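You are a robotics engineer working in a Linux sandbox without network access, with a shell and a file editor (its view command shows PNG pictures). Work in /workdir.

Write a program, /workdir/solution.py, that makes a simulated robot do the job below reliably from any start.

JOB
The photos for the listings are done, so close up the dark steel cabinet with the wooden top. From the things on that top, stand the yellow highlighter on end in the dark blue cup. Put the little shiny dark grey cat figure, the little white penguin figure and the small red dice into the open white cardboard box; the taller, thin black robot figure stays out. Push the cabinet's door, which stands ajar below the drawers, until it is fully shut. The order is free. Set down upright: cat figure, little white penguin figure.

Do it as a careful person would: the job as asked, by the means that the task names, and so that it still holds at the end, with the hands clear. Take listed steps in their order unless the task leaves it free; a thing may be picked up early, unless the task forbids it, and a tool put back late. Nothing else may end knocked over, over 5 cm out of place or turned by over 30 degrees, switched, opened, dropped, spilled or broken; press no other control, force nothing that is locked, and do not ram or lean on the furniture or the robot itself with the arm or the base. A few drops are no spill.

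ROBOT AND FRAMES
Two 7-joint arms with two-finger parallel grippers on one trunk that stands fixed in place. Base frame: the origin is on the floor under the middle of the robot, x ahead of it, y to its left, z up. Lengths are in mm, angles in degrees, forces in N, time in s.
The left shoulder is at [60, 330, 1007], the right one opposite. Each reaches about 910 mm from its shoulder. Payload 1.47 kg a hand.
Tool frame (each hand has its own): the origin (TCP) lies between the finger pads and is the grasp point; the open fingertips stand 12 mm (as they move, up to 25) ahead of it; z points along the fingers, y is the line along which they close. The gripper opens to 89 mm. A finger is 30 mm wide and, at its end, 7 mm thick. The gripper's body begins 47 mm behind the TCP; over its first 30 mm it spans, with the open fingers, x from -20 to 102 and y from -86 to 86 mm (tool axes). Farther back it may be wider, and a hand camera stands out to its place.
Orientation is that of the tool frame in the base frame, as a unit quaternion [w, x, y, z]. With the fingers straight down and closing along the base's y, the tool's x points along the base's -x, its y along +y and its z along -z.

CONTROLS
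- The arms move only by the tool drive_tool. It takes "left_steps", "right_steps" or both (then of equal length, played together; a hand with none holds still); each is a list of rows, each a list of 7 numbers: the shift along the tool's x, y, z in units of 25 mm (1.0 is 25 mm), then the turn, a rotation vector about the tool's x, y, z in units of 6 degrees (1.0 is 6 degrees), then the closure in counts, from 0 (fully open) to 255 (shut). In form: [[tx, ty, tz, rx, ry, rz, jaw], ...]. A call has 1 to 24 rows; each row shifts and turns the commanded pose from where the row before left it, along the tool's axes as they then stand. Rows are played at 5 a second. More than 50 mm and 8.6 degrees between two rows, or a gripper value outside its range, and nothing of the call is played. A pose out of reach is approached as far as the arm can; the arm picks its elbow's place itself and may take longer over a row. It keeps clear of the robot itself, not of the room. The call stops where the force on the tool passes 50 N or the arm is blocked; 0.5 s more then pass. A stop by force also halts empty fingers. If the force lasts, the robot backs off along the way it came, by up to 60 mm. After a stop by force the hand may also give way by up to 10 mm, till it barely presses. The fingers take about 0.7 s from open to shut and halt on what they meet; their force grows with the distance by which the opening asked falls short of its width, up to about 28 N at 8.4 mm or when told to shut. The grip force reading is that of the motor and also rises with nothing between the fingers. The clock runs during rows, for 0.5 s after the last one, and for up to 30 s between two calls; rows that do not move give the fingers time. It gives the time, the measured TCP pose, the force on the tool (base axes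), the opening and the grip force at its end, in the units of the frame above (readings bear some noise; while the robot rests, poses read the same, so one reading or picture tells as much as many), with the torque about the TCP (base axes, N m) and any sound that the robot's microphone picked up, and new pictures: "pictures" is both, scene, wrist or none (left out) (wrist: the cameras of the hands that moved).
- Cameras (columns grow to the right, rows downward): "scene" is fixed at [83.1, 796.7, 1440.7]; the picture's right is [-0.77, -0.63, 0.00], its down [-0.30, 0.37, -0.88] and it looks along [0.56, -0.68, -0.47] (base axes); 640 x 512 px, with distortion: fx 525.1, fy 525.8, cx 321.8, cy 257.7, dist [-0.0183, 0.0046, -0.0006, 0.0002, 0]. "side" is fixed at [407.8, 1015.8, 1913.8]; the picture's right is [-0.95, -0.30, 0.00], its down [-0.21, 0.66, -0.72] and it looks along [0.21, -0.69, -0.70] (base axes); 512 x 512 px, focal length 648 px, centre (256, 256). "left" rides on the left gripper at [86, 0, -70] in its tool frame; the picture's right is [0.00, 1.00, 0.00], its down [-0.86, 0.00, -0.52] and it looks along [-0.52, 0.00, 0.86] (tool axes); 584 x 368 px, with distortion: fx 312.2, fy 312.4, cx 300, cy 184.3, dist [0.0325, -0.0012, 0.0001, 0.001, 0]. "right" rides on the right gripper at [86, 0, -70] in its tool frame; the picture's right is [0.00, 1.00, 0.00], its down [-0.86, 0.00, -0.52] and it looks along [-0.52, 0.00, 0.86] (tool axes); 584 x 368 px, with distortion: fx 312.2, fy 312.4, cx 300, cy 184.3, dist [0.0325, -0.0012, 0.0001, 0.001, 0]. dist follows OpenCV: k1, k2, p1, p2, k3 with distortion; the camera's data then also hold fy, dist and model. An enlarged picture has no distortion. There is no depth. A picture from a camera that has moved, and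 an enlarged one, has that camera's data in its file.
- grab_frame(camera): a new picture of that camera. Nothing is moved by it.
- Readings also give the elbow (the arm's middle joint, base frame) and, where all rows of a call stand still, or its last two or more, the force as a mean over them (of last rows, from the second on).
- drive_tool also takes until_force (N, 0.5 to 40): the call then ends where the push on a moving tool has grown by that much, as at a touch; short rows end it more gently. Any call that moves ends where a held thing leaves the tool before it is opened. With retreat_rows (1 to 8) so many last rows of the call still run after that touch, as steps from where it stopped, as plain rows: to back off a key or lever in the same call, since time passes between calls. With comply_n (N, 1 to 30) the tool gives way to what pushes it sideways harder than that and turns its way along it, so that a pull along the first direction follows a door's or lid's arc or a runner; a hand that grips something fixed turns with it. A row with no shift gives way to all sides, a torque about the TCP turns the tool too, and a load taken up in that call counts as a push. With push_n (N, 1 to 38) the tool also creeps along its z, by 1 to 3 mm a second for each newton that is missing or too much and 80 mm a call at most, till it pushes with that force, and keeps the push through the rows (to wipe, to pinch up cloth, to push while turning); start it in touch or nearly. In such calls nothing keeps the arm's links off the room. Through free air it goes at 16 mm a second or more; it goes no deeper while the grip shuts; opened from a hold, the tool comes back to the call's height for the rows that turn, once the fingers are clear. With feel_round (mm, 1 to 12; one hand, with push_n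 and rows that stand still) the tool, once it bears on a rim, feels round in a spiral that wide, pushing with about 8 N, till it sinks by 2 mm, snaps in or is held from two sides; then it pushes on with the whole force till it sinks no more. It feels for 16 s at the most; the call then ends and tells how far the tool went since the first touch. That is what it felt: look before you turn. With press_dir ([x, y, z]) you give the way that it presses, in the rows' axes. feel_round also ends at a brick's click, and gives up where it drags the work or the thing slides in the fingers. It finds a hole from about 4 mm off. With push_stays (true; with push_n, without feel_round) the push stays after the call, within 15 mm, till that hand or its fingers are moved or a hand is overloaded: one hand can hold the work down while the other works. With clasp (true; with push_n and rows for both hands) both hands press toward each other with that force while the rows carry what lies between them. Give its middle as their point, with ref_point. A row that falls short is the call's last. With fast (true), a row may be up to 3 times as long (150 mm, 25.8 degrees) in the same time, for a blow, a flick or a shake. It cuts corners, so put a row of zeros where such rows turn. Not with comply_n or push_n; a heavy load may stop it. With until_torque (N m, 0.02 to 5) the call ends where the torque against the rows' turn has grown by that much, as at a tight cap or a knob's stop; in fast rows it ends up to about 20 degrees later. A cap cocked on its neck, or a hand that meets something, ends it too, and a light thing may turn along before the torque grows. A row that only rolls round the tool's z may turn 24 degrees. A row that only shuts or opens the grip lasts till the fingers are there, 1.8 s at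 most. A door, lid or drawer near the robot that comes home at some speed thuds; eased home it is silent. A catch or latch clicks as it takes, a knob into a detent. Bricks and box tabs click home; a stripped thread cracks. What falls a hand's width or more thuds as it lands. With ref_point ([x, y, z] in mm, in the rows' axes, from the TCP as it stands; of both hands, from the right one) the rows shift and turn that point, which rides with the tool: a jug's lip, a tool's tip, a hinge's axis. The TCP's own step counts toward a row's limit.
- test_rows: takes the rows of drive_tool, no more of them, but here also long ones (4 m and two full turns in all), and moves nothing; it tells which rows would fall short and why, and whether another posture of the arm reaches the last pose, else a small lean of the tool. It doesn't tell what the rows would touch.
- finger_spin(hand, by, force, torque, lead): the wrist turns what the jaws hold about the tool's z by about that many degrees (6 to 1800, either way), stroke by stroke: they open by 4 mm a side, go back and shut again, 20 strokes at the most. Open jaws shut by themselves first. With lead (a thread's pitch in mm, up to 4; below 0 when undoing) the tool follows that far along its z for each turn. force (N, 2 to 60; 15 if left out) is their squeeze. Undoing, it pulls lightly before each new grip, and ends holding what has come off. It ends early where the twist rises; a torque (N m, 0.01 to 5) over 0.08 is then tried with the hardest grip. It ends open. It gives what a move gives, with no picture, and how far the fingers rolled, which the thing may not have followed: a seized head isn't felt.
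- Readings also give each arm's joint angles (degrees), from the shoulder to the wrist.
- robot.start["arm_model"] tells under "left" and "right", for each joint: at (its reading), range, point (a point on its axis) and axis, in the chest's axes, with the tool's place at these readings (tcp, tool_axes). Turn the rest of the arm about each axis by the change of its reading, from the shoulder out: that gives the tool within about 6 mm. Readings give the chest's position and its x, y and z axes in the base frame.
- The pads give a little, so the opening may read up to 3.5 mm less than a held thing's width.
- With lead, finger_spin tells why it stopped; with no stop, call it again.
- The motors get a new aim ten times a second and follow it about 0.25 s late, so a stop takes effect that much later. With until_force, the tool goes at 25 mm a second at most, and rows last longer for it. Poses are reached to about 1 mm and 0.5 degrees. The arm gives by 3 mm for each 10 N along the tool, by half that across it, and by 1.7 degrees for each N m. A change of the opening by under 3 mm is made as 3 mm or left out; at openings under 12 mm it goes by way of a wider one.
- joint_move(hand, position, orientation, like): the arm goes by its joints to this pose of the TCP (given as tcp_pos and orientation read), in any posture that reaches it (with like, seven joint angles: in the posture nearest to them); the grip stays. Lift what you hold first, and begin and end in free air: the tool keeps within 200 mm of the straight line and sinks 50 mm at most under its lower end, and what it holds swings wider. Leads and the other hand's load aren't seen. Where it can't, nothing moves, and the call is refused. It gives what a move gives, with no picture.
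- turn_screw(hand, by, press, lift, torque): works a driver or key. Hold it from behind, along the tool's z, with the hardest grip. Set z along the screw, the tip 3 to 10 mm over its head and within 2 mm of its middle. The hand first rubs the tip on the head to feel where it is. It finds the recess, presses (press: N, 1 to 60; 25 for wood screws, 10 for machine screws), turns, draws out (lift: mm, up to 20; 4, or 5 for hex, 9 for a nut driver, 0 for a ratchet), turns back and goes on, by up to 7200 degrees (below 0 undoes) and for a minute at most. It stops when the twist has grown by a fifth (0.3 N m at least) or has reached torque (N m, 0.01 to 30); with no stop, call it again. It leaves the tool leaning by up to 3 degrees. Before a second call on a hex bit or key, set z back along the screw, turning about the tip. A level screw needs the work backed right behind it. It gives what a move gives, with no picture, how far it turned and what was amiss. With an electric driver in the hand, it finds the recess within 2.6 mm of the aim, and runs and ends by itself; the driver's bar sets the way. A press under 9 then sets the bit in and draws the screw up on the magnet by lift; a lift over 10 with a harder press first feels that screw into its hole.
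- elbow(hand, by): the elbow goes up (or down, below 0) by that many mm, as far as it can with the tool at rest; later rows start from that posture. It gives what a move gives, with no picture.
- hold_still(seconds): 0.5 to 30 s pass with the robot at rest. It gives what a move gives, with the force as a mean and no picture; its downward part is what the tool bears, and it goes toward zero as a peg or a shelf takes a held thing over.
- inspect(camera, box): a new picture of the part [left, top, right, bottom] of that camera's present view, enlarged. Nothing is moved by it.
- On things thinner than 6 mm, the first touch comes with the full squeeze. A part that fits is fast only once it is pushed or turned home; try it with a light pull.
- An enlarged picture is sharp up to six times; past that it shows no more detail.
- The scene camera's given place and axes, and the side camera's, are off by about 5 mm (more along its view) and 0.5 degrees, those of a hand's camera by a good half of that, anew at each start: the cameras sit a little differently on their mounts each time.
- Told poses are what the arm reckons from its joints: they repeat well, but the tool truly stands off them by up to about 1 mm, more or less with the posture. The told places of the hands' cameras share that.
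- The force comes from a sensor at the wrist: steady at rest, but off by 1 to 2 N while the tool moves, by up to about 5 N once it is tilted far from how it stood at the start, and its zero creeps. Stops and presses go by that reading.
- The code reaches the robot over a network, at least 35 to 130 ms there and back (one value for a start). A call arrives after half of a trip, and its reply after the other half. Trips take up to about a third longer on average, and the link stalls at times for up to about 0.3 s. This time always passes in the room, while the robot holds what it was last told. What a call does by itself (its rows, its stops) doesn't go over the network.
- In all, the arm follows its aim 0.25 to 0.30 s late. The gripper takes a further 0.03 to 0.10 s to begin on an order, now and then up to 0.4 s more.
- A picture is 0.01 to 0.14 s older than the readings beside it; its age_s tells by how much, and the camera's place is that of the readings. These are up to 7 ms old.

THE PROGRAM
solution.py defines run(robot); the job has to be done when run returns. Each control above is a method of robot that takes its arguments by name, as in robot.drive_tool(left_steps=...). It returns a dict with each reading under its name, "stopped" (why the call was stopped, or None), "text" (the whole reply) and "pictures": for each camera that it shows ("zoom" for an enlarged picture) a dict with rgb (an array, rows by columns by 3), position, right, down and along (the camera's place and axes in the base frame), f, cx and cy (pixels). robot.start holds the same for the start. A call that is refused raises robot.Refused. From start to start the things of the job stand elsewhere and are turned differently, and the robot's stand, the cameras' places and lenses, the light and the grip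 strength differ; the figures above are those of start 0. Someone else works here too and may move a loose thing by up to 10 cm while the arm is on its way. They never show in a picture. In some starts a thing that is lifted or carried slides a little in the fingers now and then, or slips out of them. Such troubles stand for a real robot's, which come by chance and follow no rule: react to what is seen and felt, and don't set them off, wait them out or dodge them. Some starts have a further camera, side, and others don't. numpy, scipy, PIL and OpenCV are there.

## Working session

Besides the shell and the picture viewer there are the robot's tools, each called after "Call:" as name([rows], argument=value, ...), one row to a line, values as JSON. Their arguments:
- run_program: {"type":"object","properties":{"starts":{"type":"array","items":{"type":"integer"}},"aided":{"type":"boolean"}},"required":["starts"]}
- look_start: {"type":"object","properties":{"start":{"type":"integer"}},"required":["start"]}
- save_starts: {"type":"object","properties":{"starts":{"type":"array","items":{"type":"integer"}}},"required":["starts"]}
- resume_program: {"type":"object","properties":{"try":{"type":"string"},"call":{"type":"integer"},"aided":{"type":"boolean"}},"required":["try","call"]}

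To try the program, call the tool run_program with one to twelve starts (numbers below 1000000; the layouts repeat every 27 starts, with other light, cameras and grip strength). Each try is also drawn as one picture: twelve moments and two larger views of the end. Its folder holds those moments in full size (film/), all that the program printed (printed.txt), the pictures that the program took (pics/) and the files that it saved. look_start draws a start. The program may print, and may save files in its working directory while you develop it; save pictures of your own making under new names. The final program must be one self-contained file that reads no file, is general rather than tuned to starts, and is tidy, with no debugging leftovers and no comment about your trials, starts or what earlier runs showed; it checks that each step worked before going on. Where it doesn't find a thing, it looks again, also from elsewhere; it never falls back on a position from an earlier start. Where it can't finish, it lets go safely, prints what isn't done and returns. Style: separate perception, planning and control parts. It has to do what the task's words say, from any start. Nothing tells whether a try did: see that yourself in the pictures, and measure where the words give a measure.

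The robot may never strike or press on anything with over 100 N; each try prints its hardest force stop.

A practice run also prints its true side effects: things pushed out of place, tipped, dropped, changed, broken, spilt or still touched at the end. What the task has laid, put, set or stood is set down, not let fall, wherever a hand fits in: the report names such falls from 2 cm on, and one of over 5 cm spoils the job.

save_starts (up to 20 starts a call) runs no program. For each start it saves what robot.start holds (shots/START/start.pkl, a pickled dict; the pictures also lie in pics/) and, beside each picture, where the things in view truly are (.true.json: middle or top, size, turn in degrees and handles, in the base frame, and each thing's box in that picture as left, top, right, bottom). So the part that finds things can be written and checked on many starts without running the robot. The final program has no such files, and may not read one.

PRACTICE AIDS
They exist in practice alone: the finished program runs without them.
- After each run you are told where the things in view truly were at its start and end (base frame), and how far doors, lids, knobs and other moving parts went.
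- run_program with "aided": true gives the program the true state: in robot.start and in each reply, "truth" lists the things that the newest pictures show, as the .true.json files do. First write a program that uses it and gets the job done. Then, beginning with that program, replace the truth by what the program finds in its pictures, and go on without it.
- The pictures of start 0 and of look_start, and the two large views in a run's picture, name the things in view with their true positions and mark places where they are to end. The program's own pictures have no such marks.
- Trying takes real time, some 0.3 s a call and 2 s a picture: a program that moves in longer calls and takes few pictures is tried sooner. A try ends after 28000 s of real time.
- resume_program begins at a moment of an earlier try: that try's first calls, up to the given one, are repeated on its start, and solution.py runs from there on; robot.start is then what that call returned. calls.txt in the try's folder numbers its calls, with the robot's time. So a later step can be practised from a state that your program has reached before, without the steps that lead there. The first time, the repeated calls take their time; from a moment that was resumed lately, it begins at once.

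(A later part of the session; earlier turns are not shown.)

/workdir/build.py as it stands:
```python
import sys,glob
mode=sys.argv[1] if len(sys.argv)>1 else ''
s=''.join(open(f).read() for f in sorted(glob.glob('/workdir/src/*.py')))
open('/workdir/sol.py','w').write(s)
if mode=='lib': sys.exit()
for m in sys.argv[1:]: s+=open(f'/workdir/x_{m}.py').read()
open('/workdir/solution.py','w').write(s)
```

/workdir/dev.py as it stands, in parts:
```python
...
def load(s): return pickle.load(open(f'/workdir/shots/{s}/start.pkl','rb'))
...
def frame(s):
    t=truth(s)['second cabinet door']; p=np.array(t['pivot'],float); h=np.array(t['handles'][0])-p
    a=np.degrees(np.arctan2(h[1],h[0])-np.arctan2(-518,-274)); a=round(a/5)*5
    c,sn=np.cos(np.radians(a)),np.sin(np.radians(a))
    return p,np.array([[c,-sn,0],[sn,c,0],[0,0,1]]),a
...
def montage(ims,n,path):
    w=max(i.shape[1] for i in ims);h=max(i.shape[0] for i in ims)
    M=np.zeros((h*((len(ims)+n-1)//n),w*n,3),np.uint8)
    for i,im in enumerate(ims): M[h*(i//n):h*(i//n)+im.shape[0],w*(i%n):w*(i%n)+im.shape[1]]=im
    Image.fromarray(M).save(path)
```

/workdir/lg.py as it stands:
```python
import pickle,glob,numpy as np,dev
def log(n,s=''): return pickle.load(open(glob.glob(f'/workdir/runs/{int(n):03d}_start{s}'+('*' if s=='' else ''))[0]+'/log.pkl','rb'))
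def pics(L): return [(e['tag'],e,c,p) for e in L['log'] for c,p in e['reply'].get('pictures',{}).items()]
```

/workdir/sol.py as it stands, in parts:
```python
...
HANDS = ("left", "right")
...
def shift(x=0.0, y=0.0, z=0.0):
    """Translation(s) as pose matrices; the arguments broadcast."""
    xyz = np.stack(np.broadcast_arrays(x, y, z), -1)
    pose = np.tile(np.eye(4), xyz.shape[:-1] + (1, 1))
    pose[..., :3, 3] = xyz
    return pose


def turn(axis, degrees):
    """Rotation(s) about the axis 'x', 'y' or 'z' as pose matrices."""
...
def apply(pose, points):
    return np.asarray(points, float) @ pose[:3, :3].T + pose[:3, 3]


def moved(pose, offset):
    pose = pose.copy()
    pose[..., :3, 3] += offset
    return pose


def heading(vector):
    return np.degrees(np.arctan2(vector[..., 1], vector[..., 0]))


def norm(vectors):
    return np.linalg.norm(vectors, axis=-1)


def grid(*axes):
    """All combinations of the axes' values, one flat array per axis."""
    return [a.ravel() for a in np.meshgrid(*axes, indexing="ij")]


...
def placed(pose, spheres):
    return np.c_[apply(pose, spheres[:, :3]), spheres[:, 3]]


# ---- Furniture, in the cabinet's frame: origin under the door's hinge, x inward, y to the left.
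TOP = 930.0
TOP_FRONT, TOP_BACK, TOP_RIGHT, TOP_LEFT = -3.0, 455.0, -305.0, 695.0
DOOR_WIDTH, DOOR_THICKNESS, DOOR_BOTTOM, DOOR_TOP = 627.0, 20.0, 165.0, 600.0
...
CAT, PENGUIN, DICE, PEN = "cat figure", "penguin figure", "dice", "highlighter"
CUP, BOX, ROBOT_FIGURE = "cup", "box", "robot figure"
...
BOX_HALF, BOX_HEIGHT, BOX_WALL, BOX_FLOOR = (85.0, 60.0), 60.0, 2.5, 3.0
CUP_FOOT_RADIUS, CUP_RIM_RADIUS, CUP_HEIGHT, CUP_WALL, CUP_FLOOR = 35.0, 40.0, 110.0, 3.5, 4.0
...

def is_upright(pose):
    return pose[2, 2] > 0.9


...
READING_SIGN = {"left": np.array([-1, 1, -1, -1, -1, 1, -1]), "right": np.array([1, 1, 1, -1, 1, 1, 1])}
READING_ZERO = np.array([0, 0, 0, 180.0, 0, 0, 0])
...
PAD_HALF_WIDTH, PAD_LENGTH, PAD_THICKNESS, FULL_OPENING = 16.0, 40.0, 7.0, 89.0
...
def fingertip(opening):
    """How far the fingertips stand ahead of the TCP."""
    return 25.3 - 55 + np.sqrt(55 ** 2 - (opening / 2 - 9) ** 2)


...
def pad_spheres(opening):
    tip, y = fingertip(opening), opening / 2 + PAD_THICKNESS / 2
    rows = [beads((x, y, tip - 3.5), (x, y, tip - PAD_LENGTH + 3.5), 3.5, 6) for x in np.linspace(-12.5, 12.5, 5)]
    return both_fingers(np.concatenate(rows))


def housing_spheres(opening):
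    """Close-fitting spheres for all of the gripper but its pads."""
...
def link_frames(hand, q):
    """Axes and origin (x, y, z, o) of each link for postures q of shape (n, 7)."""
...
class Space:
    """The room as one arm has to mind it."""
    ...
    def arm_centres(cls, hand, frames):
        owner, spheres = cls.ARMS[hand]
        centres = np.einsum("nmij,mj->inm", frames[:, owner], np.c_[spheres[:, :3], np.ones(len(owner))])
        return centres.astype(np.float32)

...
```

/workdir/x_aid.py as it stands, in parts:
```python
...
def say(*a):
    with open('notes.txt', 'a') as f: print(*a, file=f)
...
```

View /workdir/v/inbox.png

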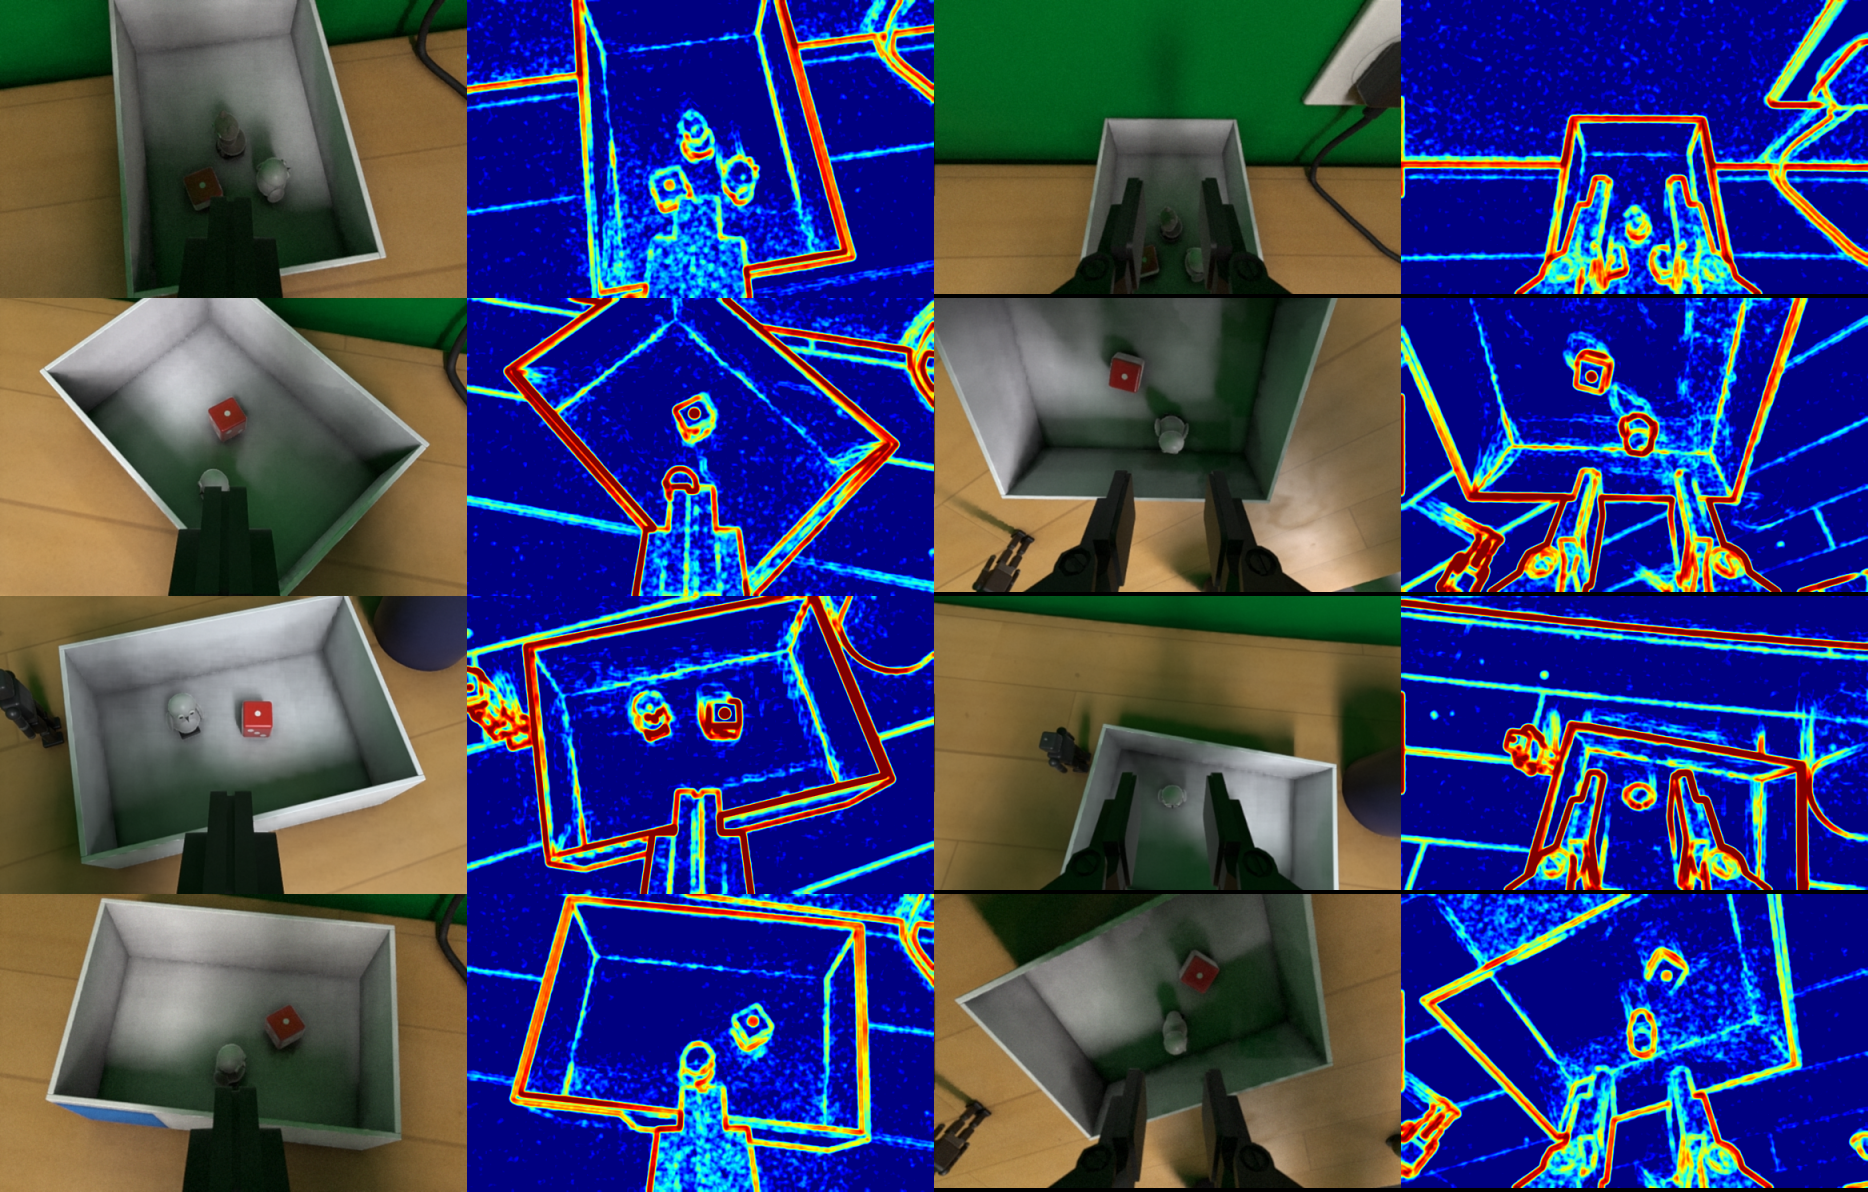

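```bash
cd /workdir && cat > src/24_views.py <<'E'
# ======================================================================================
# PERCEPTION
# ======================================================================================

# ---- Pictures, and what their pixels say.

def ramp(value, against, in_favour):
    """Evidence that runs from -1 to +1."""
    return np.clip(2 * (value - against) / (in_favour - against) - 1, -1, 1).astype(np.float32)


def morph(image, operation, size):
    size = 2 * int(size / 2) + 1
    return cv2.morphologyEx(image, operation, np.ones((size, size), np.uint8))


class View:
    """A picture freed from distortion, with its camera. Its tints are maps of evidence for kinds of surface."""

    def __init__(self, picture, robot_spheres, camera_error=0.0):
        self.position = np.array(picture["position"]) + camera_error
        self.axes = np.array([picture[key] for key in ("right", "down", "along")])
        self.focus = np.array([picture["f"], picture.get("fy", picture["f"])])
        self.centre = np.array([picture["cx"], picture["cy"]])
        self.scale = picture["f"] / max(self.position[2] - TOP, 60)  # pixels to the mm, at the most, on the top
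        lens = np.eye(3)
        lens[[0, 1], [0, 1]], lens[:2, 2] = self.focus, self.centre
        self.size = np.array(picture["rgb"].shape[1::-1])
        maps = cv2.initUndistortRectifyMap(lens, np.array(picture.get("dist", np.zeros(5))), None, lens,
                                           tuple(self.size.tolist()), cv2.CV_32FC1)
        self.rgb = cv2.remap(picture["rgb"].astype(np.float32), *maps, cv2.INTER_LINEAR, borderMode=cv2.BORDER_REPLICATE)
        self.clear = np.all([(m > 2) & (m < end - 3) for m, end in zip(maps, self.size)], 0) & ~self.behind(robot_spheres)
        self.read_tints()

    def read_tints(self):
        """Colour ratios relative to the wood's; they hardly change with the light or in shadow."""
        logs = np.log(cv2.GaussianBlur(self.rgb, (0, 0), 0.8) + 6)
        red, green, blue = logs.transpose(2, 0, 1)
        woody = (np.abs(red - green - 0.27) < 0.15) & (np.abs(red - blue - 0.8) < 0.3) & (red > 4.3)
        wood = np.median(logs[woody], 0) if woody.mean() > 0.02 else np.log([170, 130, 76], dtype=np.float32)
        red, green, blue = (logs - wood).transpose(2, 0, 1)
        bluish, greenish = blue - red, green - red
        self.light = (red + green + blue) / 3
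        ground = morph(np.maximum(cv2.GaussianBlur(bluish, (0, 0), 2), -0.05), cv2.MORPH_OPEN, 36 * self.scale)
        wall = np.minimum(ramp(greenish, 0.9, 1.3), ramp(self.light, -2.0, -1.6))
        self.tints = {
            "wood": np.min([ramp(np.abs(bluish), 0.55, 0.35), ramp(greenish, 0.8, 0.5), ramp(self.light, -1.6, -1.2)], 0),
            "plain": np.minimum(ramp(bluish, 0.25, 0.55), -wall),
            "speck": ramp(bluish - ground, 0.15, 0.5) * (1 + ramp(ground, 0.45, 0.3)) / 2,
            "yellow": np.minimum(ramp(green - blue, 0.35, 0.85), ramp(np.abs(greenish - 0.25), 0.5, 0.3)),
            "red": ramp(np.minimum(greenish, bluish + 0.1), -0.15, -0.55),
            "blue": ramp(blue - green, 0.55, 0.85),
        }

    def project(self, points):
        """Pixels of those points that lie in front of the camera."""
        local = (points - self.position) @ self.axes.T
        local = local[local[:, 2] > 20]
        return local[:, :2] / local[:, 2:] * self.focus + self.centre

    def point_at(self, pixel, height):
        ray = np.append((pixel - self.centre) / self.focus, 1) @ self.axes
        return self.position + ray * (height - self.position[2]) / ray[2]

    def behind(self, spheres):
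        """Mask of the pixels that the spheres hide."""
        mask = np.zeros(self.size[::-1], np.uint8)
        depth = (spheres[:, :3] - self.position) @ self.axes[2]
        spheres, depth = spheres[depth > spheres[:, 3] + 20], depth[depth > spheres[:, 3] + 20]
        radii = self.focus[0] * (spheres[:, 3] + 1) * norm(spheres[:, :3] - self.position) / depth ** 2
        for (u, v), radius in zip(self.project(spheres[:, :3]), radii):
            cv2.circle(mask, (int(u), int(v)), int(radius) + 2, 1, -1)
        return mask > 0

    def outline(self, parts):
        """The window of the picture that convex parts lie in, and their mask in it."""
        hulls = [pixels for pixels in map(self.project, parts) if len(pixels)]
        every = np.concatenate(hulls) if hulls else np.zeros((1, 2))
        low = np.clip(every.min(0), 0, self.size - 1).astype(int)
        high = np.clip(every.max(0) + 2, low + 1, self.size).astype(int)
        mask = np.zeros((high - low)[::-1], np.uint8)
        for pixels in hulls:
            cv2.fillConvexPoly(mask, cv2.convexHull(((pixels - low) * 16).astype(np.int32)), 1, shift=4)
        return (slice(low[1], high[1]), slice(low[0], high[0])), mask

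    def cover(self, pose, parts, margin=0.0):
        """Mask of the parts in the whole picture, grown or shrunk by about `margin` mm."""
        cover = np.zeros(self.size[::-1], np.uint8)
        window, cover[window] = self.outline([apply(pose, part) for part in parts])
        scale = self.focus[0] / norm(apply(pose, parts[0].mean(0)) - self.position)
        return morph(cover, cv2.MORPH_DILATE if margin > 0 else cv2.MORPH_ERODE, 2 * abs(margin) * scale + 1) > 0

    def roughness(self, within):
        """Evidence for a body with crisp edges on the smooth floor of the box."""
        grey = cv2.GaussianBlur(np.sqrt(self.rgb.mean(2) + 4), (0, 0), 1.2)
        bends = np.sqrt(sum(cv2.Sobel(grey, -1, *order) ** 2 for order in ((2, 0), (1, 1), (1, 1), (0, 2))))
        bends = cv2.GaussianBlur(bends, (0, 0), 1.2)
        bends = np.where(within, bends / np.median(bends), 0)
        solid = morph(morph(bends, cv2.MORPH_CLOSE, 10 * self.scale), cv2.MORPH_OPEN, 6 * self.scale + 3)
        return ramp(solid, 1.5, 3.5)


E
python3 - <<'E'
import re
p='/workdir/src/10_models.py';s=open(p).read()
s=s.replace('''# ---- Furniture, in''','''def cuboid(low, high, step=np.inf):
    """Points that span a block: its corners, and more in between if they would lie over `step` apart."""
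    return np.c_[tuple(grid(*(np.linspace(a, b, 2 + int((b - a) / step)) for a, b in zip(low, high))))]


def lathe(*rings, sides=12):
    """Points that span a round body about z, from its (height, radius) rings."""
    angles = np.linspace(0, 2 * np.pi, sides, endpoint=False)
    return np.concatenate([np.c_[radius * np.cos(angles), radius * np.sin(angles), np.full(sides, z)] for z, radius in rings])


# ---- Furniture, in''')
s=s.replace('''def is_upright(pose):''','''# How things look: convex parts by the tint that they show. The first tint is the most telling one.
BOX_RIM = cuboid((-BOX_HALF[0], -BOX_HALF[1], BOX_HEIGHT), (*BOX_HALF, BOX_HEIGHT))
CUP_RIM = lathe((CUP_HEIGHT, CUP_RIM_RADIUS), sides=24)
LOOKS = {
    CAT: {"speck": [lathe((0, 9.5), (2, 9.5)), lathe((2, 7), (12, 8.5), (31, 4)), lathe((31, 4), (37, 7), (44, 7), (49, 4))]},
    PENGUIN: {"speck": [lathe((0, 6.5), (6, 8), (14, 10.5), (24, 6)), lathe((24, 5), (29, 7.5), (34, 7), (39, 3))]},
    DICE: {"red": [cuboid((-9.2, -9.2, 0), (9.2, 9.2, 18.8))]},
    PEN: {"yellow": [lathe((31, 7.5), (91, 7.5))], "speck": [lathe((0, 8.5), (30, 8.5))]},
    ROBOT_FIGURE: {"speck": [cuboid((-6, -10, 0), (6, 10, 35)), cuboid((-6, -15, 35), (6, 15, 62)), lathe((62, 6), (75, 6))]},
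    CUP: {"blue": [CUP_RIM], "plain": [np.r_[CUP_RIM, lathe((0, CUP_FOOT_RADIUS), sides=24)]]},
    BOX: {"plain": [np.r_[BOX_RIM, BOX_RIM * (1, 1, 0)]]},
}


def is_upright(pose):''')
open(p,'w').write(s)
E
python3 build.py lib; cat > t9.py <<'E'
import lg,dev,cv2,numpy as np,time
from sol import *
def spheres(r):
    out=[]
    for h in HANDS:
        q=np.radians(READING_ZERO+READING_SIGN[h]*np.array(r[h+'_joint angles']));fr=link_frames(h,q[None])
        T=shift(*r[h+'_tcp_pos']);T[:3,:3]=Rotation.from_quat(np.roll(r[h+'_orientation'],-1)).as_matrix();o=r[h+'_gripper_width']
        out+=[np.c_[Space.arm_centres(h,fr)[:,0].T,Space.ARMS[h][1][:,3]],placed(T,np.r_[pad_spheres(o),housing_spheres(o)])]
    return np.concatenate(out)
if __name__=='__main__':
  ims=[]
  for n,s,tag,cam,i in ((8,1,'take penguin figure','lr',1),(8,2,'left penguin figure','lr',0),(8,16,'survey','lr',1),(8,6,'carried dice','lr',0),(8,2,'start','scene',0),(8,13,'start','scene',0)):
    L=lg.log(n,s)
    if tag=='start': r=L['start'];p=r['pictures'][cam]
    else: r,p=[(e['reply'],p) for t,e,c,p in lg.pics(L) if t==tag and c in('left','right')][i]
    t=time.time();v=View(p,spheres(r));print(time.time()-t)
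    T=v.tints
    g=lambda *k:(np.stack([(T[x]+1)*127 for x in k],-1)).astype(np.uint8)
    ims+=[(v.rgb*(0.4+0.6*v.clear[...,None])+60*~v.clear[...,None]*np.array([1,0,1])).astype(np.uint8),g('red','yellow','blue'),g('wood','plain','plain'),g('speck','speck','speck')]
  dev.montage([cv2.resize(i,None,fx=270/i.shape[0],fy=270/i.shape[0],interpolation=cv2.INTER_AREA) for i in ims],4,'v/ev.png')
E
cp t9.py vw.py; python3 t9.py
```

```text
0.02219700813293457
0.017473697662353516
0.015037775039672852
0.013574600219726562
0.02303600311279297
0.018614530563354492
```

View /workdir/v/ev.png

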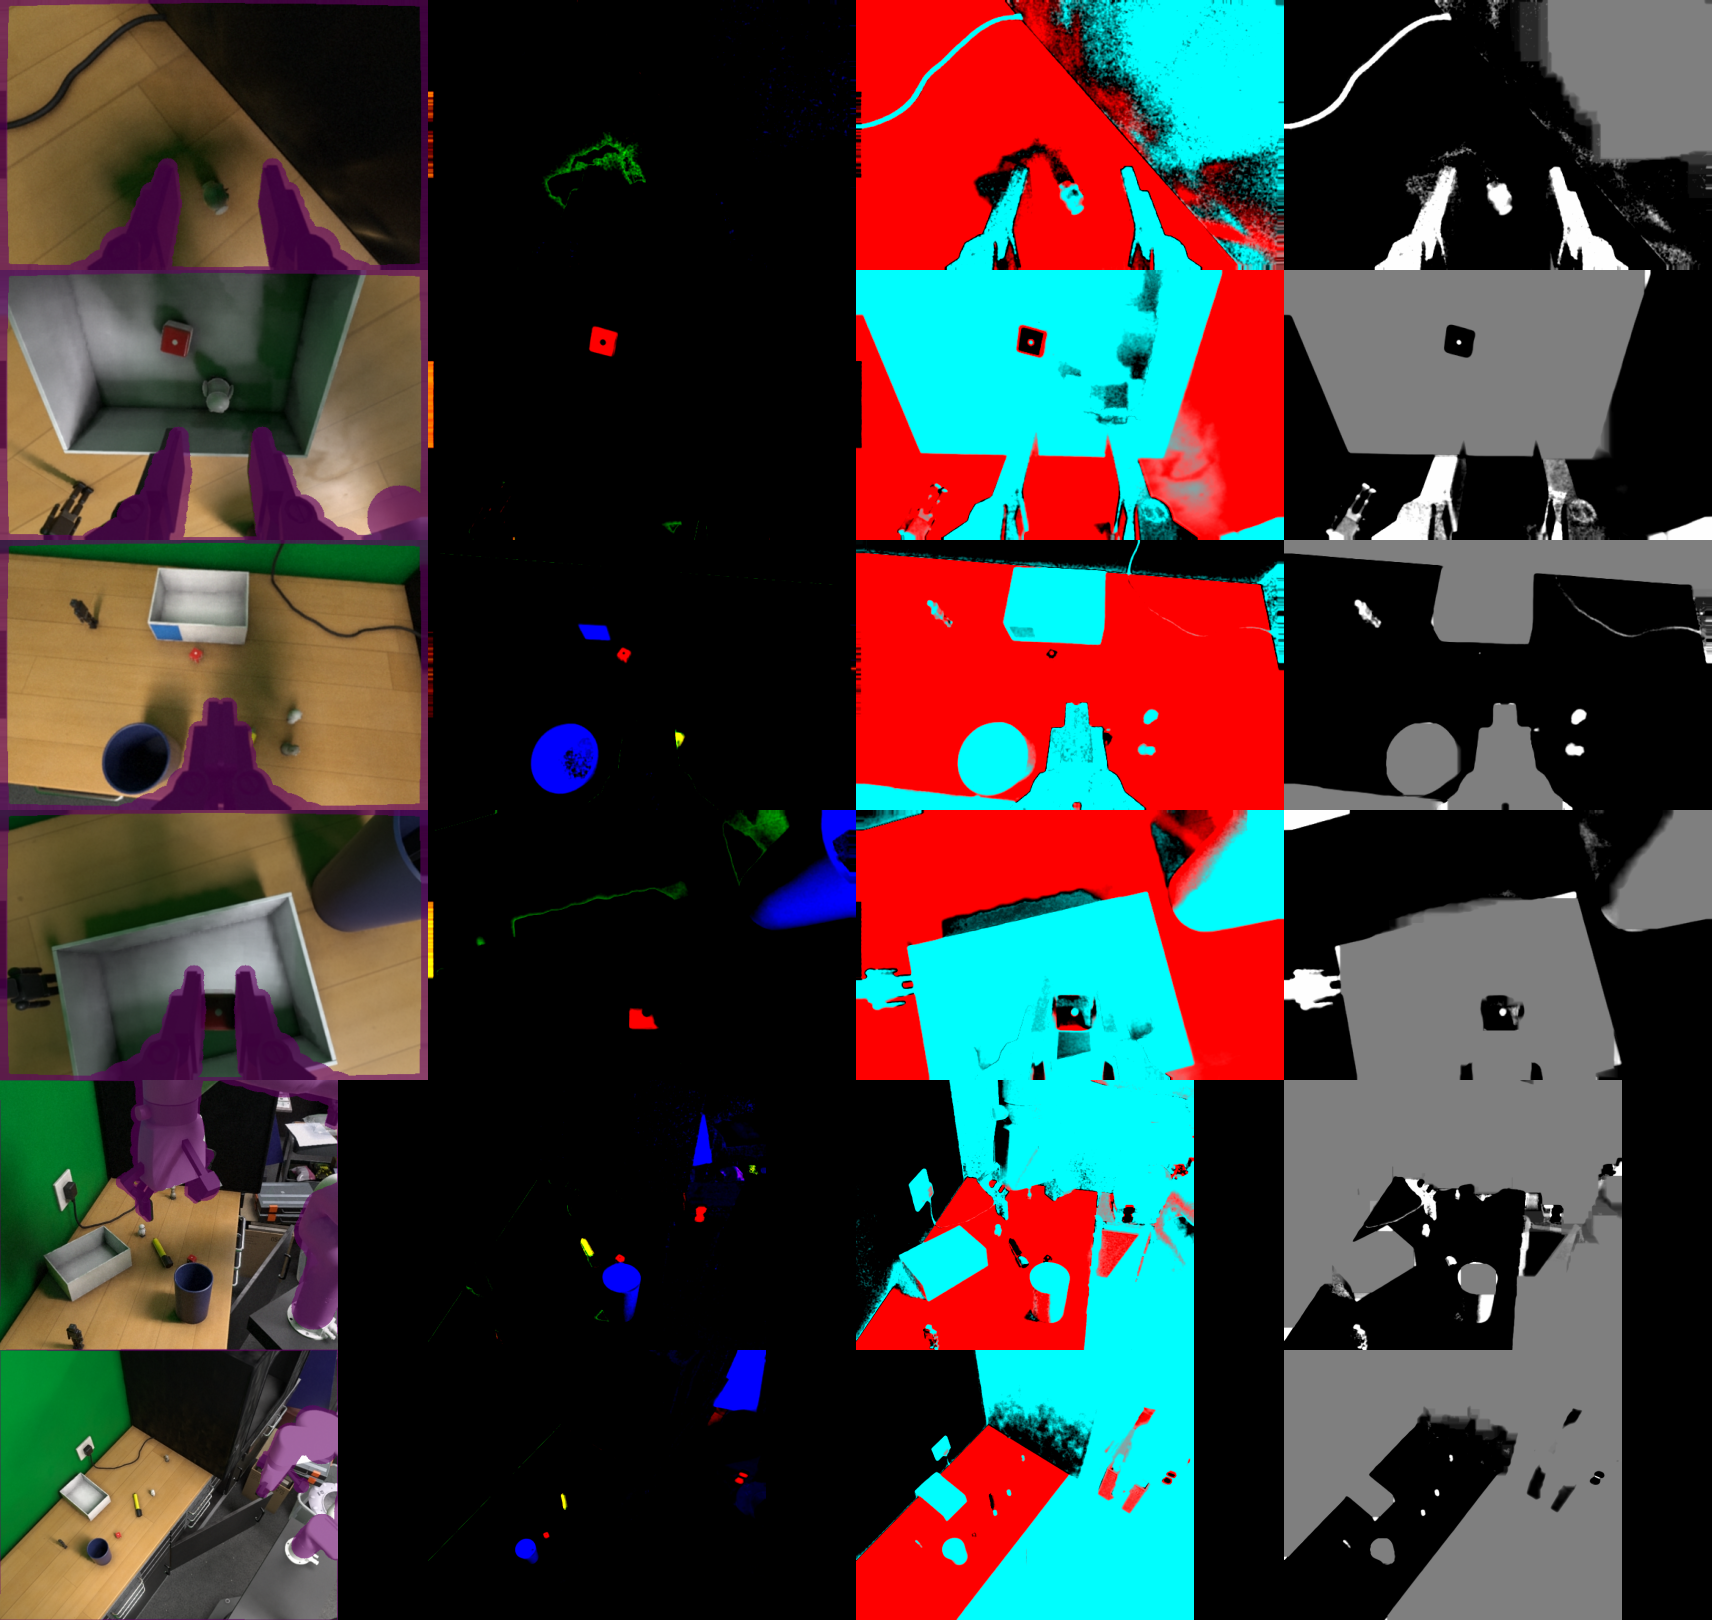

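```bash
cd /workdir && python3 - <<'E'
p='/workdir/src/24_views.py';s=open(p).read()
s=s.replace('''        wall = np.minimum(ramp(greenish, 0.9, 1.3), ramp(self.light, -2.0, -1.6))
''','')
s=s.replace('''np.minimum(ramp(bluish, 0.25, 0.55), -wall)''','''np.minimum(ramp(bluish, 0.25, 0.55), ramp(blue - green, -0.35, -0.05))''')
s=s.replace('''np.minimum(ramp(green - blue, 0.35, 0.85), ramp(np.abs(greenish - 0.25), 0.5, 0.3))''','''np.min([ramp(green - blue, 0.35, 0.85), ramp(bluish, -0.1, -0.5), ramp(greenish, -0.2, 0.0)], 0)''')
open(p,'w').write(s)
E
cat > src/26_finding.py <<'E'
# ---- Fitting the models to the evidence.

# A pose, the evidence summed over its outlines, the mean evidence there, and the most of it that any view shows.
Fit = namedtuple("Fit", "pose score match shown")


class Search:
    """The evidence that some views hold for one body: pairs of a view and its maps for the body's tints."""

    def __init__(self, looks, witnesses):
        self.looks, self.witnesses = looks, witnesses
        self.points = np.concatenate([part for parts in looks.values() for part in parts])

    def outlines(self, pose):
        for tint, parts in self.looks.items():
            parts = [apply(pose, part) for part in parts]
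            for view, maps in self.witnesses:
                yield view, maps[tint], *view.outline(parts)

    def score(self, pose):
        return sum(float((evidence[window] * mask).sum()) for _, evidence, window, mask in self.outlines(pose))

    def judge(self, pose):
        weight = sum(float((np.abs(evidence[window]) * mask).sum()) for _, evidence, window, mask in self.outlines(pose))
        shown, tint = 0.0, next(iter(self.looks))
        for view, maps in self.witnesses:
            pixels = view.project(apply(pose, np.concatenate(self.looks[tint])))
            window, mask = view.outline([apply(pose, part) for part in self.looks[tint]])
            whole = cv2.contourArea(cv2.convexHull(pixels.astype(np.float32))) if len(pixels) > 2 else np.inf
            shown = max(shown, np.count_nonzero(maps[tint][window] * mask) / max(whole, mask.sum(), 1))
        score = self.score(pose)
        return Fit(pose, score, score / max(weight, 1), shown)

    def refine(self, pose, step, finest=0.4):
        """Shift and turn the body on its floor, by ever smaller steps, for as long as it fits better."""
        best, lever = self.score(pose), np.ptp(self.points, axis=0).max() / 2
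        while step >= finest:
            centre, angle = apply(pose, self.points.mean(0)), np.degrees(min(step / lever, 0.3))
            turned = [moved(turn("z", sign * angle) @ moved(pose, -centre), centre) for sign in (1, -1)]
            shifted = [turn("z", a)[:3, 0] * step for a in range(0, 360, 60)]
            trials = turned + [moved(pose, offset) for offset in shifted]
            scores = [self.score(trial) for trial in trials]
            if max(scores) > best + 0.002 * abs(best) * min(step / lever, 1) + 0.2:
                best, pose = max(scores), trials[int(np.argmax(scores))]
            else:
                step /= 2
        return self.judge(pose)

    def seeds(self, width, height, count=3):
        """Spots at that height behind the densest patches of evidence."""
        spots = []
        for view, maps in self.witnesses:
            size = max(3, int(0.7 * width * view.scale))
            density = cv2.blur(maps[next(iter(self.looks))], (size, size))
            for _ in range(count):
                _, peak, _, pixel = cv2.minMaxLoc(cv2.GaussianBlur(density, (0, 0), 2))
                if peak < 0.05:
                    break
                cv2.circle(density, pixel, 2 * size + 4, -1, -1)
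                spot = view.point_at(pixel, height)
                if all(norm(spot - other) > width for other in spots):
                    spots.append(spot)
        return spots

    def best_near(self, poses, step, tries=2):
        """The best fit that grows out of the most promising of the poses."""
        promising = sorted(poses, key=self.score, reverse=True)[:tries]
        return max((self.refine(pose, step) for pose in promising), key=lambda fit: fit.score)


def find_cabinet(views, guess=None):
    """The cabinet's frame, from its wooden top."""
    slab = cuboid((TOP_FRONT, TOP_RIGHT, TOP - TOP_THICKNESS), (TOP_FRONT + 1, TOP_LEFT, TOP), 50)
    surface = cuboid((TOP_FRONT, TOP_RIGHT, TOP), (TOP_BACK, TOP_LEFT, TOP), 50)
    search = Search({"wood": [np.r_[slab, surface]]}, [(view, {"wood": view.tints["wood"] * view.clear}) for view in views])
    if guess is not None:
        return search.refine(guess, 8)
    poses = [shift(x, y) @ turn("z", yaw) @ shift(*-surface.mean(0)[:2])
             for x, y, _ in search.seeds(150, TOP, 2) for yaw in range(-60, 91, 15)]
    return search.best_near(poses, 64, 4) if poses else None


def door_evidence(views, cabinet, angles):
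    """For each angle, how clearly the views show the lit top edge of the door there."""
    angle, across, along = grid(angles, np.linspace(-14, DOOR_THICKNESS + 14, 13), np.linspace(200, DOOR_WIDTH - 10, 40))
    points = (cabinet @ turn("z", -angle) @ shift(across, -along, DOOR_TOP))[:, :3, 3]
    total = np.zeros(len(angles))
    for view in views:
        if len(pixels := view.project(points)) == len(points):
            pixels = pixels.astype(np.float32).reshape(-1, 40, 2)
            light = cv2.remap(np.where(view.clear, view.light, np.nan), pixels, None, cv2.INTER_LINEAR,
                              borderValue=np.nan).reshape(len(angles), 13, 40)
            strip, sides = light[:, 5:8].mean(1), (light[:, :3].mean(1), light[:, -3:].mean(1))
            contrasts = [np.nan_to_num(np.tanh((strip - side) / 0.15)).mean(1) for side in sides]
            total += np.maximum(sum(contrasts), 0) * np.maximum(contrasts).max if False else sum(contrasts)
    return total


def finger_votes(view, tool, opening, reach=14):
    """How well the outline of the dark fingers fits the picture, for each shift of it by up to `reach` pixels."""
    tip, half = fingertip(opening), opening / 2
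    parts = [cuboid((-PAD_HALF_WIDTH, half, tip - 30), (PAD_HALF_WIDTH, half + PAD_THICKNESS, tip)),
             cuboid((-8.5, half + PAD_THICKNESS, tip - 30), (8.5, half + 14, tip - 8.5))]
    mask = view.cover(tool, parts + [part * (1, -1, 1) for part in parts]).astype(np.float32)
    rows, columns = np.nonzero(mask)
    top, left, right = rows.min() - 10, columns.min() - 10, columns.max() + 10
    edges = (cv2.GaussianBlur(mask, (0, 0), 3) - cv2.GaussianBlur(mask, (0, 0), 1))[top:top + 65, left:right]
    grey = np.sqrt(view.rgb.mean(2))[top - reach:top + 65 + reach, left - reach:right + reach]
    return cv2.matchTemplate(grey, edges, cv2.TM_CCOEFF)


E
sed -i 's/^TOP = 930.0/TOP, TOP_THICKNESS = 930.0, 28.0/' src/10_models.py
sed -i 's/total += np.maximum(sum(contrasts), 0) \* np.maximum(contrasts).max if False else sum(contrasts)/total += sum(contrasts)/' src/26_finding.py
python3 build.py lib; cat > t10.py <<'E'
import dev,time,numpy as np
from sol import *
from vw import spheres
np.set_printoptions(precision=1,suppress=True,linewidth=170)
A=np.arange(-2,61,0.5)
for s in range(40):
    d=dev.load(s);sp=spheres(d);p,R,a=dev.frame(s);C=shift(*p)@turn('z',a)
    V={c:View(pc,sp) for c,pc in d['pictures'].items()}
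    t=time.time();f=find_cabinet([V['scene']]);t=time.time()-t
    e=np.linalg.inv(C)@f.pose
    out=f"{s} yaw{a} {e[:2,3]} {heading(e[:3,0]):.1f} m{f.match:.2f} {t:.1f}s |"
    for c in V:
        ev=door_evidence([V[c]],f.pose,A);i=ev.argmax()
        out+=f" {c[:2]} {A[i]:.1f}:{ev[i]:.1f}/{ev[np.abs(A-A[i])>4].max():.1f}"
    print(out)
E
python3 t10.py
```

```text
0 yaw0 [10.7  9.8] 0.5 m0.76 0.2s | sc 23.5:1.7/0.9 ri 25.5:1.5/0.6 le 25.0:1.8/0.7 si 25.5:2.0/0.5
1 yaw0 [-3.  26.2] -0.5 m0.83 0.1s | sc 24.0:1.7/0.3 ri 22.5:1.5/0.4 le 22.0:1.7/0.5 si 3.5:0.7/0.6
2 yaw45 [-5.9 28. ] 0.8 m0.59 0.2s | sc 23.0:1.8/1.3 ri 23.0:1.3/0.8 le 24.0:1.3/0.6 si 23.0:1.4/0.5
3 yaw45 [ 7.2 -1.4] 0.5 m0.65 0.2s | sc 24.5:2.0/0.6 ri 27.0:1.7/0.8 le 26.5:1.4/1.0 si 25.5:2.0/0.6
4 yaw0 [ -0.3 162.4] 0.5 m0.76 0.1s | sc 0.5:0.7/0.4 ri 16.5:0.6/0.5 le 14.5:0.8/0.2 si 18.5:0.7/0.3
5 yaw45 [-4.1  6.8] -0.1 m0.58 0.2s | sc 25.0:1.3/0.6 ri 24.0:1.3/0.5 le -2.0:1.6/1.5 si 25.0:1.5/0.5
6 yaw0 [10.4 12.1] 0.2 m0.70 0.1s | sc 24.0:1.8/0.8 ri 25.0:1.6/0.5 le 25.0:1.6/0.5 si 26.0:2.0/0.7
7 yaw0 [ 2.  16.4] -0.2 m0.74 0.1s | sc 24.5:1.7/1.0 ri 25.0:1.5/0.5 le 24.5:1.7/0.5 si 21.0:1.5/1.3
8 yaw0 [ -1.1 -14.4] 0.0 m0.78 0.2s | sc 25.0:1.7/0.3 ri 25.5:1.6/0.3 le 4.5:0.3/0.1 si 27.5:0.5/0.2
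9 yaw45 [-1.2 -2.6] -0.4 m0.74 0.1s | sc -1.5:1.0/0.7 ri 25.0:1.6/0.6 le 24.5:1.4/1.1 si 23.0:1.7/1.4
10 yaw0 [ -0.7 -11.6] -0.4 m0.74 0.1s | sc 25.0:1.8/0.8 ri 24.5:1.6/0.4 le 24.5:1.6/0.4 si 25.0:2.0/1.1
11 yaw0 [ 1.  10.9] 0.3 m0.77 0.1s | sc 24.5:1.9/0.7 ri 25.5:1.7/0.5 le -2.0:0.9/0.3 si 24.5:0.8/0.4
12 yaw0 [15.8 -0. ] 0.4 m0.78 0.2s | sc 24.0:1.2/0.7 ri -1.5:1.9/1.4 le -2.0:1.9/1.4 si 27.0:1.6/1.2
13 yaw0 [ 3.  13.7] 0.1 m0.85 0.1s | sc 24.5:1.4/1.0 ri 24.0:1.7/0.6 le -2.0:0.0/0.0 si 24.5:1.5/0.7
14 yaw0 [-0.1 -2.7] 0.2 m0.75 0.1s | sc 24.5:1.8/0.3 ri 25.5:1.6/0.5 le 24.5:1.8/0.3 si 26.0:2.0/1.0
15 yaw0 [-11.4  23.4] -0.7 m0.70 0.2s | sc 24.0:1.0/0.4 ri 21.5:0.9/0.3 le 21.0:1.4/0.6 si 19.0:0.8/0.5
16 yaw45 [6.9 6.9] -0.2 m0.70 0.2s | sc 23.5:1.6/1.0 ri 25.0:1.7/0.8 le 25.5:1.5/0.6 si 25.0:1.6/0.4
17 yaw0 [2.1 9.3] 0.6 m0.75 0.1s | sc 24.5:2.0/0.6 ri 25.5:1.6/0.6 le 24.0:1.8/0.3 si 23.5:1.7/0.6
18 yaw0 [-7.7  8.3] -0.1 m0.67 0.2s | sc 24.5:1.8/1.0 ri 24.0:1.8/0.3 le 23.0:1.9/0.6 si 22.5:1.7/0.6
19 yaw0 [-6.9 -7.2] 0.0 m0.77 0.2s | sc 24.5:1.7/0.8 ri 23.5:1.6/0.3 le 24.5:1.8/0.3 si 22.5:1.5/0.6
20 yaw45 [-2.  -7.1] -0.2 m0.68 0.2s | sc 24.5:1.7/0.3 ri 24.0:1.7/0.7 le 26.0:1.5/0.8 si 24.0:1.7/0.4
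21 yaw0 [ 2.2 -7.2] 0.3 m0.76 0.1s | sc 24.5:1.7/1.2 ri 25.5:1.7/0.5 le 25.5:1.2/0.5 si 7.5:1.1/0.8
22 yaw0 [12.2 16.5] 0.2 m0.76 0.1s | sc 24.5:1.1/0.9 ri -1.5:1.9/1.4 le 25.0:1.8/1.2 si 22.5:1.7/0.9
23 yaw45 [ 8.7 -2.8] -0.0 m0.63 0.1s | sc 24.0:1.5/0.9 ri 26.0:1.6/0.6 le 26.5:1.5/0.6 si 26.0:1.8/0.6
24 yaw0 [1.7 8.3] 0.5 m0.73 0.1s | sc 24.5:2.0/0.9 ri 25.0:1.5/0.3 le 0.5:0.8/0.6 si 26.0:1.7/0.5
25 yaw45 [ 4.  10.9] -0.1 m0.66 0.1s | sc 24.5:1.8/0.9 ri 24.5:1.7/0.7 le 25.0:1.7/0.5 si 23.5:1.8/1.1
26 yaw0 [1.6 5.2] 0.4 m0.71 0.2s | sc 24.0:1.8/0.8 ri 25.0:1.7/0.6 le 24.0:1.8/0.6 si 25.0:1.8/1.1
27 yaw0 [ 3.  -1.5] -0.2 m0.77 0.1s | sc 24.0:1.8/0.5 ri 25.0:1.5/0.3 le 25.5:1.8/0.6 si 24.5:1.7/1.3
28 yaw0 [-1.1 11.4] -0.3 m0.84 0.1s | sc 24.0:1.8/0.7 ri 23.5:1.5/0.4 le 22.0:1.7/0.5 si 23.5:1.3/0.9
29 yaw45 [-0.4 11.9] -0.3 m0.75 0.1s | sc 24.5:2.0/0.7 ri 24.5:1.5/0.6 le 24.0:1.7/0.9 si 23.0:1.8/0.4
30 yaw45 [-0.1 10.9] -0.1 m0.61 0.2s | sc 24.0:2.0/0.4 ri 24.5:1.7/1.0 le -1.5:1.7/1.3 si 23.0:2.0/0.5
31 yaw0 [ -1.  -10.2] 0.0 m0.68 0.1s | sc 25.0:1.7/1.1 ri 24.5:1.6/0.7 le 25.0:1.8/0.3 si 24.5:1.8/1.2
32 yaw45 [ 2.4 -4.9] 0.3 m0.58 0.2s | sc 24.5:1.5/1.2 ri 25.5:1.4/0.3 le 26.0:1.5/1.4 si 26.0:1.6/0.7
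33 yaw0 [-11.2   5.9] -0.2 m0.74 0.1s | sc 24.5:1.9/1.1 ri 23.5:1.8/0.5 le 21.5:1.4/0.8 si 22.5:1.6/1.2
34 yaw0 [ 0.7 10.3] -0.3 m0.67 0.1s | sc 25.0:1.9/0.5 ri 25.0:1.7/0.7 le 24.0:1.6/0.6 si 22.5:1.8/0.7
35 yaw0 [-3.6  9.4] -0.0 m0.73 0.1s | sc 24.5:2.0/1.3 ri 24.0:1.5/0.6 le -2.0:1.2/1.0 si 24.5:0.9/0.6
36 yaw45 [ -8.2 -10.1] 0.2 m0.59 0.2s | sc 0.0:1.3/1.3 ri 25.0:1.7/0.8 le 24.5:1.5/0.6 si 23.5:2.0/1.1
37 yaw0 [  5.4 -17.7] 0.3 m0.68 0.1s | sc 25.0:2.0/0.6 ri 26.0:1.4/0.5 le 1.5:0.8/0.6 si 26.0:1.2/0.6
38 yaw0 [ 12.1 -20.1] 0.3 m0.62 0.1s | sc 24.5:1.8/1.0 ri 27.5:1.5/0.6 le 1.5:0.8/0.6 si 27.0:1.6/0.9
39 yaw0 [-2.1 15.6] -0.0 m0.69 0.1s | sc 24.0:1.8/0.9 ri 24.5:1.6/0.4 le 23.5:1.3/0.6 si -2.0:0.3/0.2
```

```bash
cd /workdir && cat > t10.py <<'E'
import dev,time,numpy as np
from sol import *
from vw import spheres
np.set_printoptions(precision=0,suppress=True,linewidth=170)
A=np.arange(6,61,0.5);ims=[]
for s in range(40):
    d=dev.load(s);sp=spheres(d);p,R,a=dev.frame(s);C=shift(*p)@turn('z',a)
    V={c:View(pc,sp) for c,pc in d['pictures'].items()}
    out=f"{s} yaw{a}"
    for cams in (('scene','left','right'),tuple(V)):
        W=[V[c] for c in cams]
        f=find_cabinet(W)
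        e=np.linalg.inv(C)@f.pose
        ev=door_evidence(W,f.pose,A);i=ev.argmax()
        out+=f" | {e[:2,3]} {heading(e[:3,0]):.1f} m{f.match:.2f} door {A[i]:.1f}:{ev[i]:.1f}/{ev[np.abs(A-A[i])>4].max():.1f}"
    print(out)
    if s in (4,15): ims+=[V['scene'].rgb.astype(np.uint8),np.dstack([(V['scene'].tints['wood']*V['scene'].clear+1)*127]*3).astype(np.uint8)]
dev.montage(ims,4,'v/c.png')
E
python3 t10.py
```

```text
0 yaw0 | [ 7. 11.] -0.1 m0.81 door 23.5:3.5/0.3 | [ 4. 11.] -0.2 m0.78 door 23.5:4.9/0.3
1 yaw0 | [-0. -6.] 0.1 m0.75 door 25.5:4.9/0.3 | [-1. -0.] 0.0 m0.77 door 25.0:5.3/0.3
2 yaw45 | [-6. 18.] 0.7 m0.63 door 24.0:4.4/0.7 | [-6. 18.] 0.6 m0.62 door 23.5:5.6/1.0
3 yaw45 | [5. 2.] -0.0 m0.64 door 25.0:3.6/0.4 | [-1.  2.] -0.1 m0.69 door 24.0:6.0/0.4
4 yaw0 | [  1. -21.] 0.2 m0.73 door 25.0:5.1/0.2 | [ 0. -6.] 0.1 m0.73 door 24.5:5.1/0.3
5 yaw45 | [-4.  3.] -0.2 m0.71 door 25.0:3.9/0.9 | [-4.  2.] -0.1 m0.73 door 25.0:5.4/1.2
6 yaw0 | [3. 2.] 0.0 m0.73 door 24.0:4.4/0.2 | [3. 2.] 0.1 m0.71 door 24.5:5.2/0.3
7 yaw0 | [1. 3.] -0.3 m0.72 door 25.0:4.8/0.3 | [1. 1.] -0.7 m0.73 door 25.0:3.9/0.3
8 yaw0 | [ -2. -16.] 0.0 m0.76 door 25.0:3.3/0.2 | [ -3. -12.] 0.0 m0.75 door 25.0:3.5/0.3
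9 yaw45 | [1. 1.] -0.3 m0.63 door 24.5:3.6/0.9 | [2. 2.] -0.3 m0.68 door 24.0:4.1/0.9
10 yaw0 | [  0. -13.] -0.3 m0.72 door 25.0:5.1/0.3 | [-1. -1.] -0.3 m0.72 door 24.0:7.1/0.3
11 yaw0 | [3. 4.] 0.4 m0.69 door 25.0:3.8/1.0 | [ 1. -4.] -0.1 m0.67 door 25.0:4.5/0.7
12 yaw0 | [ 2. -1.] 0.0 m0.75 door 24.5:2.5/0.7 | [3. 2.] -0.1 m0.77 door 25.0:4.0/1.0
13 yaw0 | [ 3. -6.] 0.3 m0.85 door 26.0:3.1/0.6 | [ 3. -5.] 0.3 m0.84 door 25.5:4.6/0.4
14 yaw0 | [-1.  1.] 0.1 m0.77 door 24.5:5.1/0.3 | [-3. 10.] -0.0 m0.74 door 24.0:6.4/0.4
15 yaw0 | [-4.  2.] -0.1 m0.69 door 24.5:2.9/0.3 | [-1.  0.] -0.0 m0.72 door 25.0:2.8/0.4
16 yaw45 | [ 3. 10.] -1.2 m0.76 door 23.0:4.4/0.7 | [3. 8.] -1.0 m0.78 door 23.0:6.0/0.7
17 yaw0 | [ 2. -4.] 0.2 m0.76 door 25.0:5.4/0.3 | [2. 5.] 0.0 m0.77 door 24.0:5.9/0.4
18 yaw0 | [-7. -0.] -0.2 m0.72 door 24.5:5.3/0.2 | [-6. -1.] -0.5 m0.75 door 23.5:6.9/0.6
19 yaw0 | [ -1. -12.] 1.0 m0.79 door 26.0:5.0/0.4 | [-0. -9.] 0.0 m0.80 door 24.0:6.1/0.5
20 yaw45 | [-3. 10.] -0.1 m0.79 door 23.5:3.8/0.5 | [-2.  9.] -0.5 m0.76 door 23.5:5.9/0.7
21 yaw0 | [ 2. -5.] 0.1 m0.74 door 24.5:4.6/0.3 | [-1. -3.] 0.1 m0.74 door 24.5:4.9/1.2
22 yaw0 | [6. 4.] -0.2 m0.82 door 25.0:3.7/0.6 | [7. 3.] -0.6 m0.80 door 24.5:3.1/0.3
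23 yaw45 | [3. 4.] -1.1 m0.66 door 23.5:3.8/0.3 | [2. 4.] -0.9 m0.68 door 23.5:5.7/0.6
24 yaw0 | [ 3. 13.] -0.1 m0.75 door 24.0:4.1/0.2 | [0. 8.] 0.4 m0.74 door 25.0:5.2/0.5
25 yaw45 | [ 2. 10.] -0.4 m0.69 door 24.0:5.2/0.6 | [ 3. -7.] -0.5 m0.71 door 24.5:6.7/1.0
26 yaw0 | [ 0. -3.] 0.0 m0.71 door 24.5:5.2/0.1 | [0. 3.] -0.1 m0.73 door 24.0:6.9/0.1
27 yaw0 | [ 2. -2.] -0.3 m0.83 door 24.5:5.0/0.3 | [-1. -3.] 0.0 m0.81 door 24.5:6.7/0.4
28 yaw0 | [  3. -10.] 0.1 m0.77 door 25.0:4.7/0.2 | [ 1. -5.] 0.2 m0.79 door 24.5:5.9/0.3
29 yaw45 | [-1. 12.] -0.2 m0.79 door 24.5:5.1/0.5 | [0. 9.] -0.4 m0.78 door 24.0:6.7/0.5
30 yaw45 | [-1.  9.] 0.0 m0.68 door 24.5:4.9/0.3 | [-0.  9.] -0.2 m0.72 door 24.0:6.8/0.4
31 yaw0 | [1. 2.] -0.1 m0.69 door 24.0:5.1/0.2 | [-1.  3.] 0.1 m0.72 door 24.0:6.9/0.2
32 yaw45 | [ 2. -1.] 0.1 m0.69 door 24.5:3.9/1.8 | [ 2. -2.] -0.0 m0.71 door 24.5:5.6/2.0
33 yaw0 | [-7. -1.] 0.1 m0.78 door 24.5:4.3/0.5 | [-1.  1.] 0.1 m0.79 door 25.0:6.3/0.9
34 yaw0 | [-1. 10.] -0.2 m0.70 door 24.5:5.1/0.6 | [0. 9.] -0.4 m0.73 door 23.5:5.4/0.4
35 yaw0 | [-1.  2.] -0.1 m0.73 door 24.5:4.4/0.3 | [-1.  2.] -0.1 m0.74 door 25.0:5.3/0.4
36 yaw45 | [-4. -1.] 1.1 m0.57 door 25.5:4.5/0.9 | [0. 2.] -0.3 m0.64 door 24.0:6.3/1.0
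37 yaw0 | [4. 2.] 0.1 m0.68 door 24.5:4.0/0.4 | [4. 4.] -0.1 m0.71 door 24.0:5.3/0.8
38 yaw0 | [  6. -10.] 0.0 m0.64 door 25.0:1.8/0.3 | [ 3. -0.] 0.0 m0.68 door 24.0:3.4/0.3
39 yaw0 | [-3. 11.] -0.4 m0.74 door 24.0:4.6/0.3 | [-3.  7.] -0.4 m0.73 door 23.5:4.7/0.3
```

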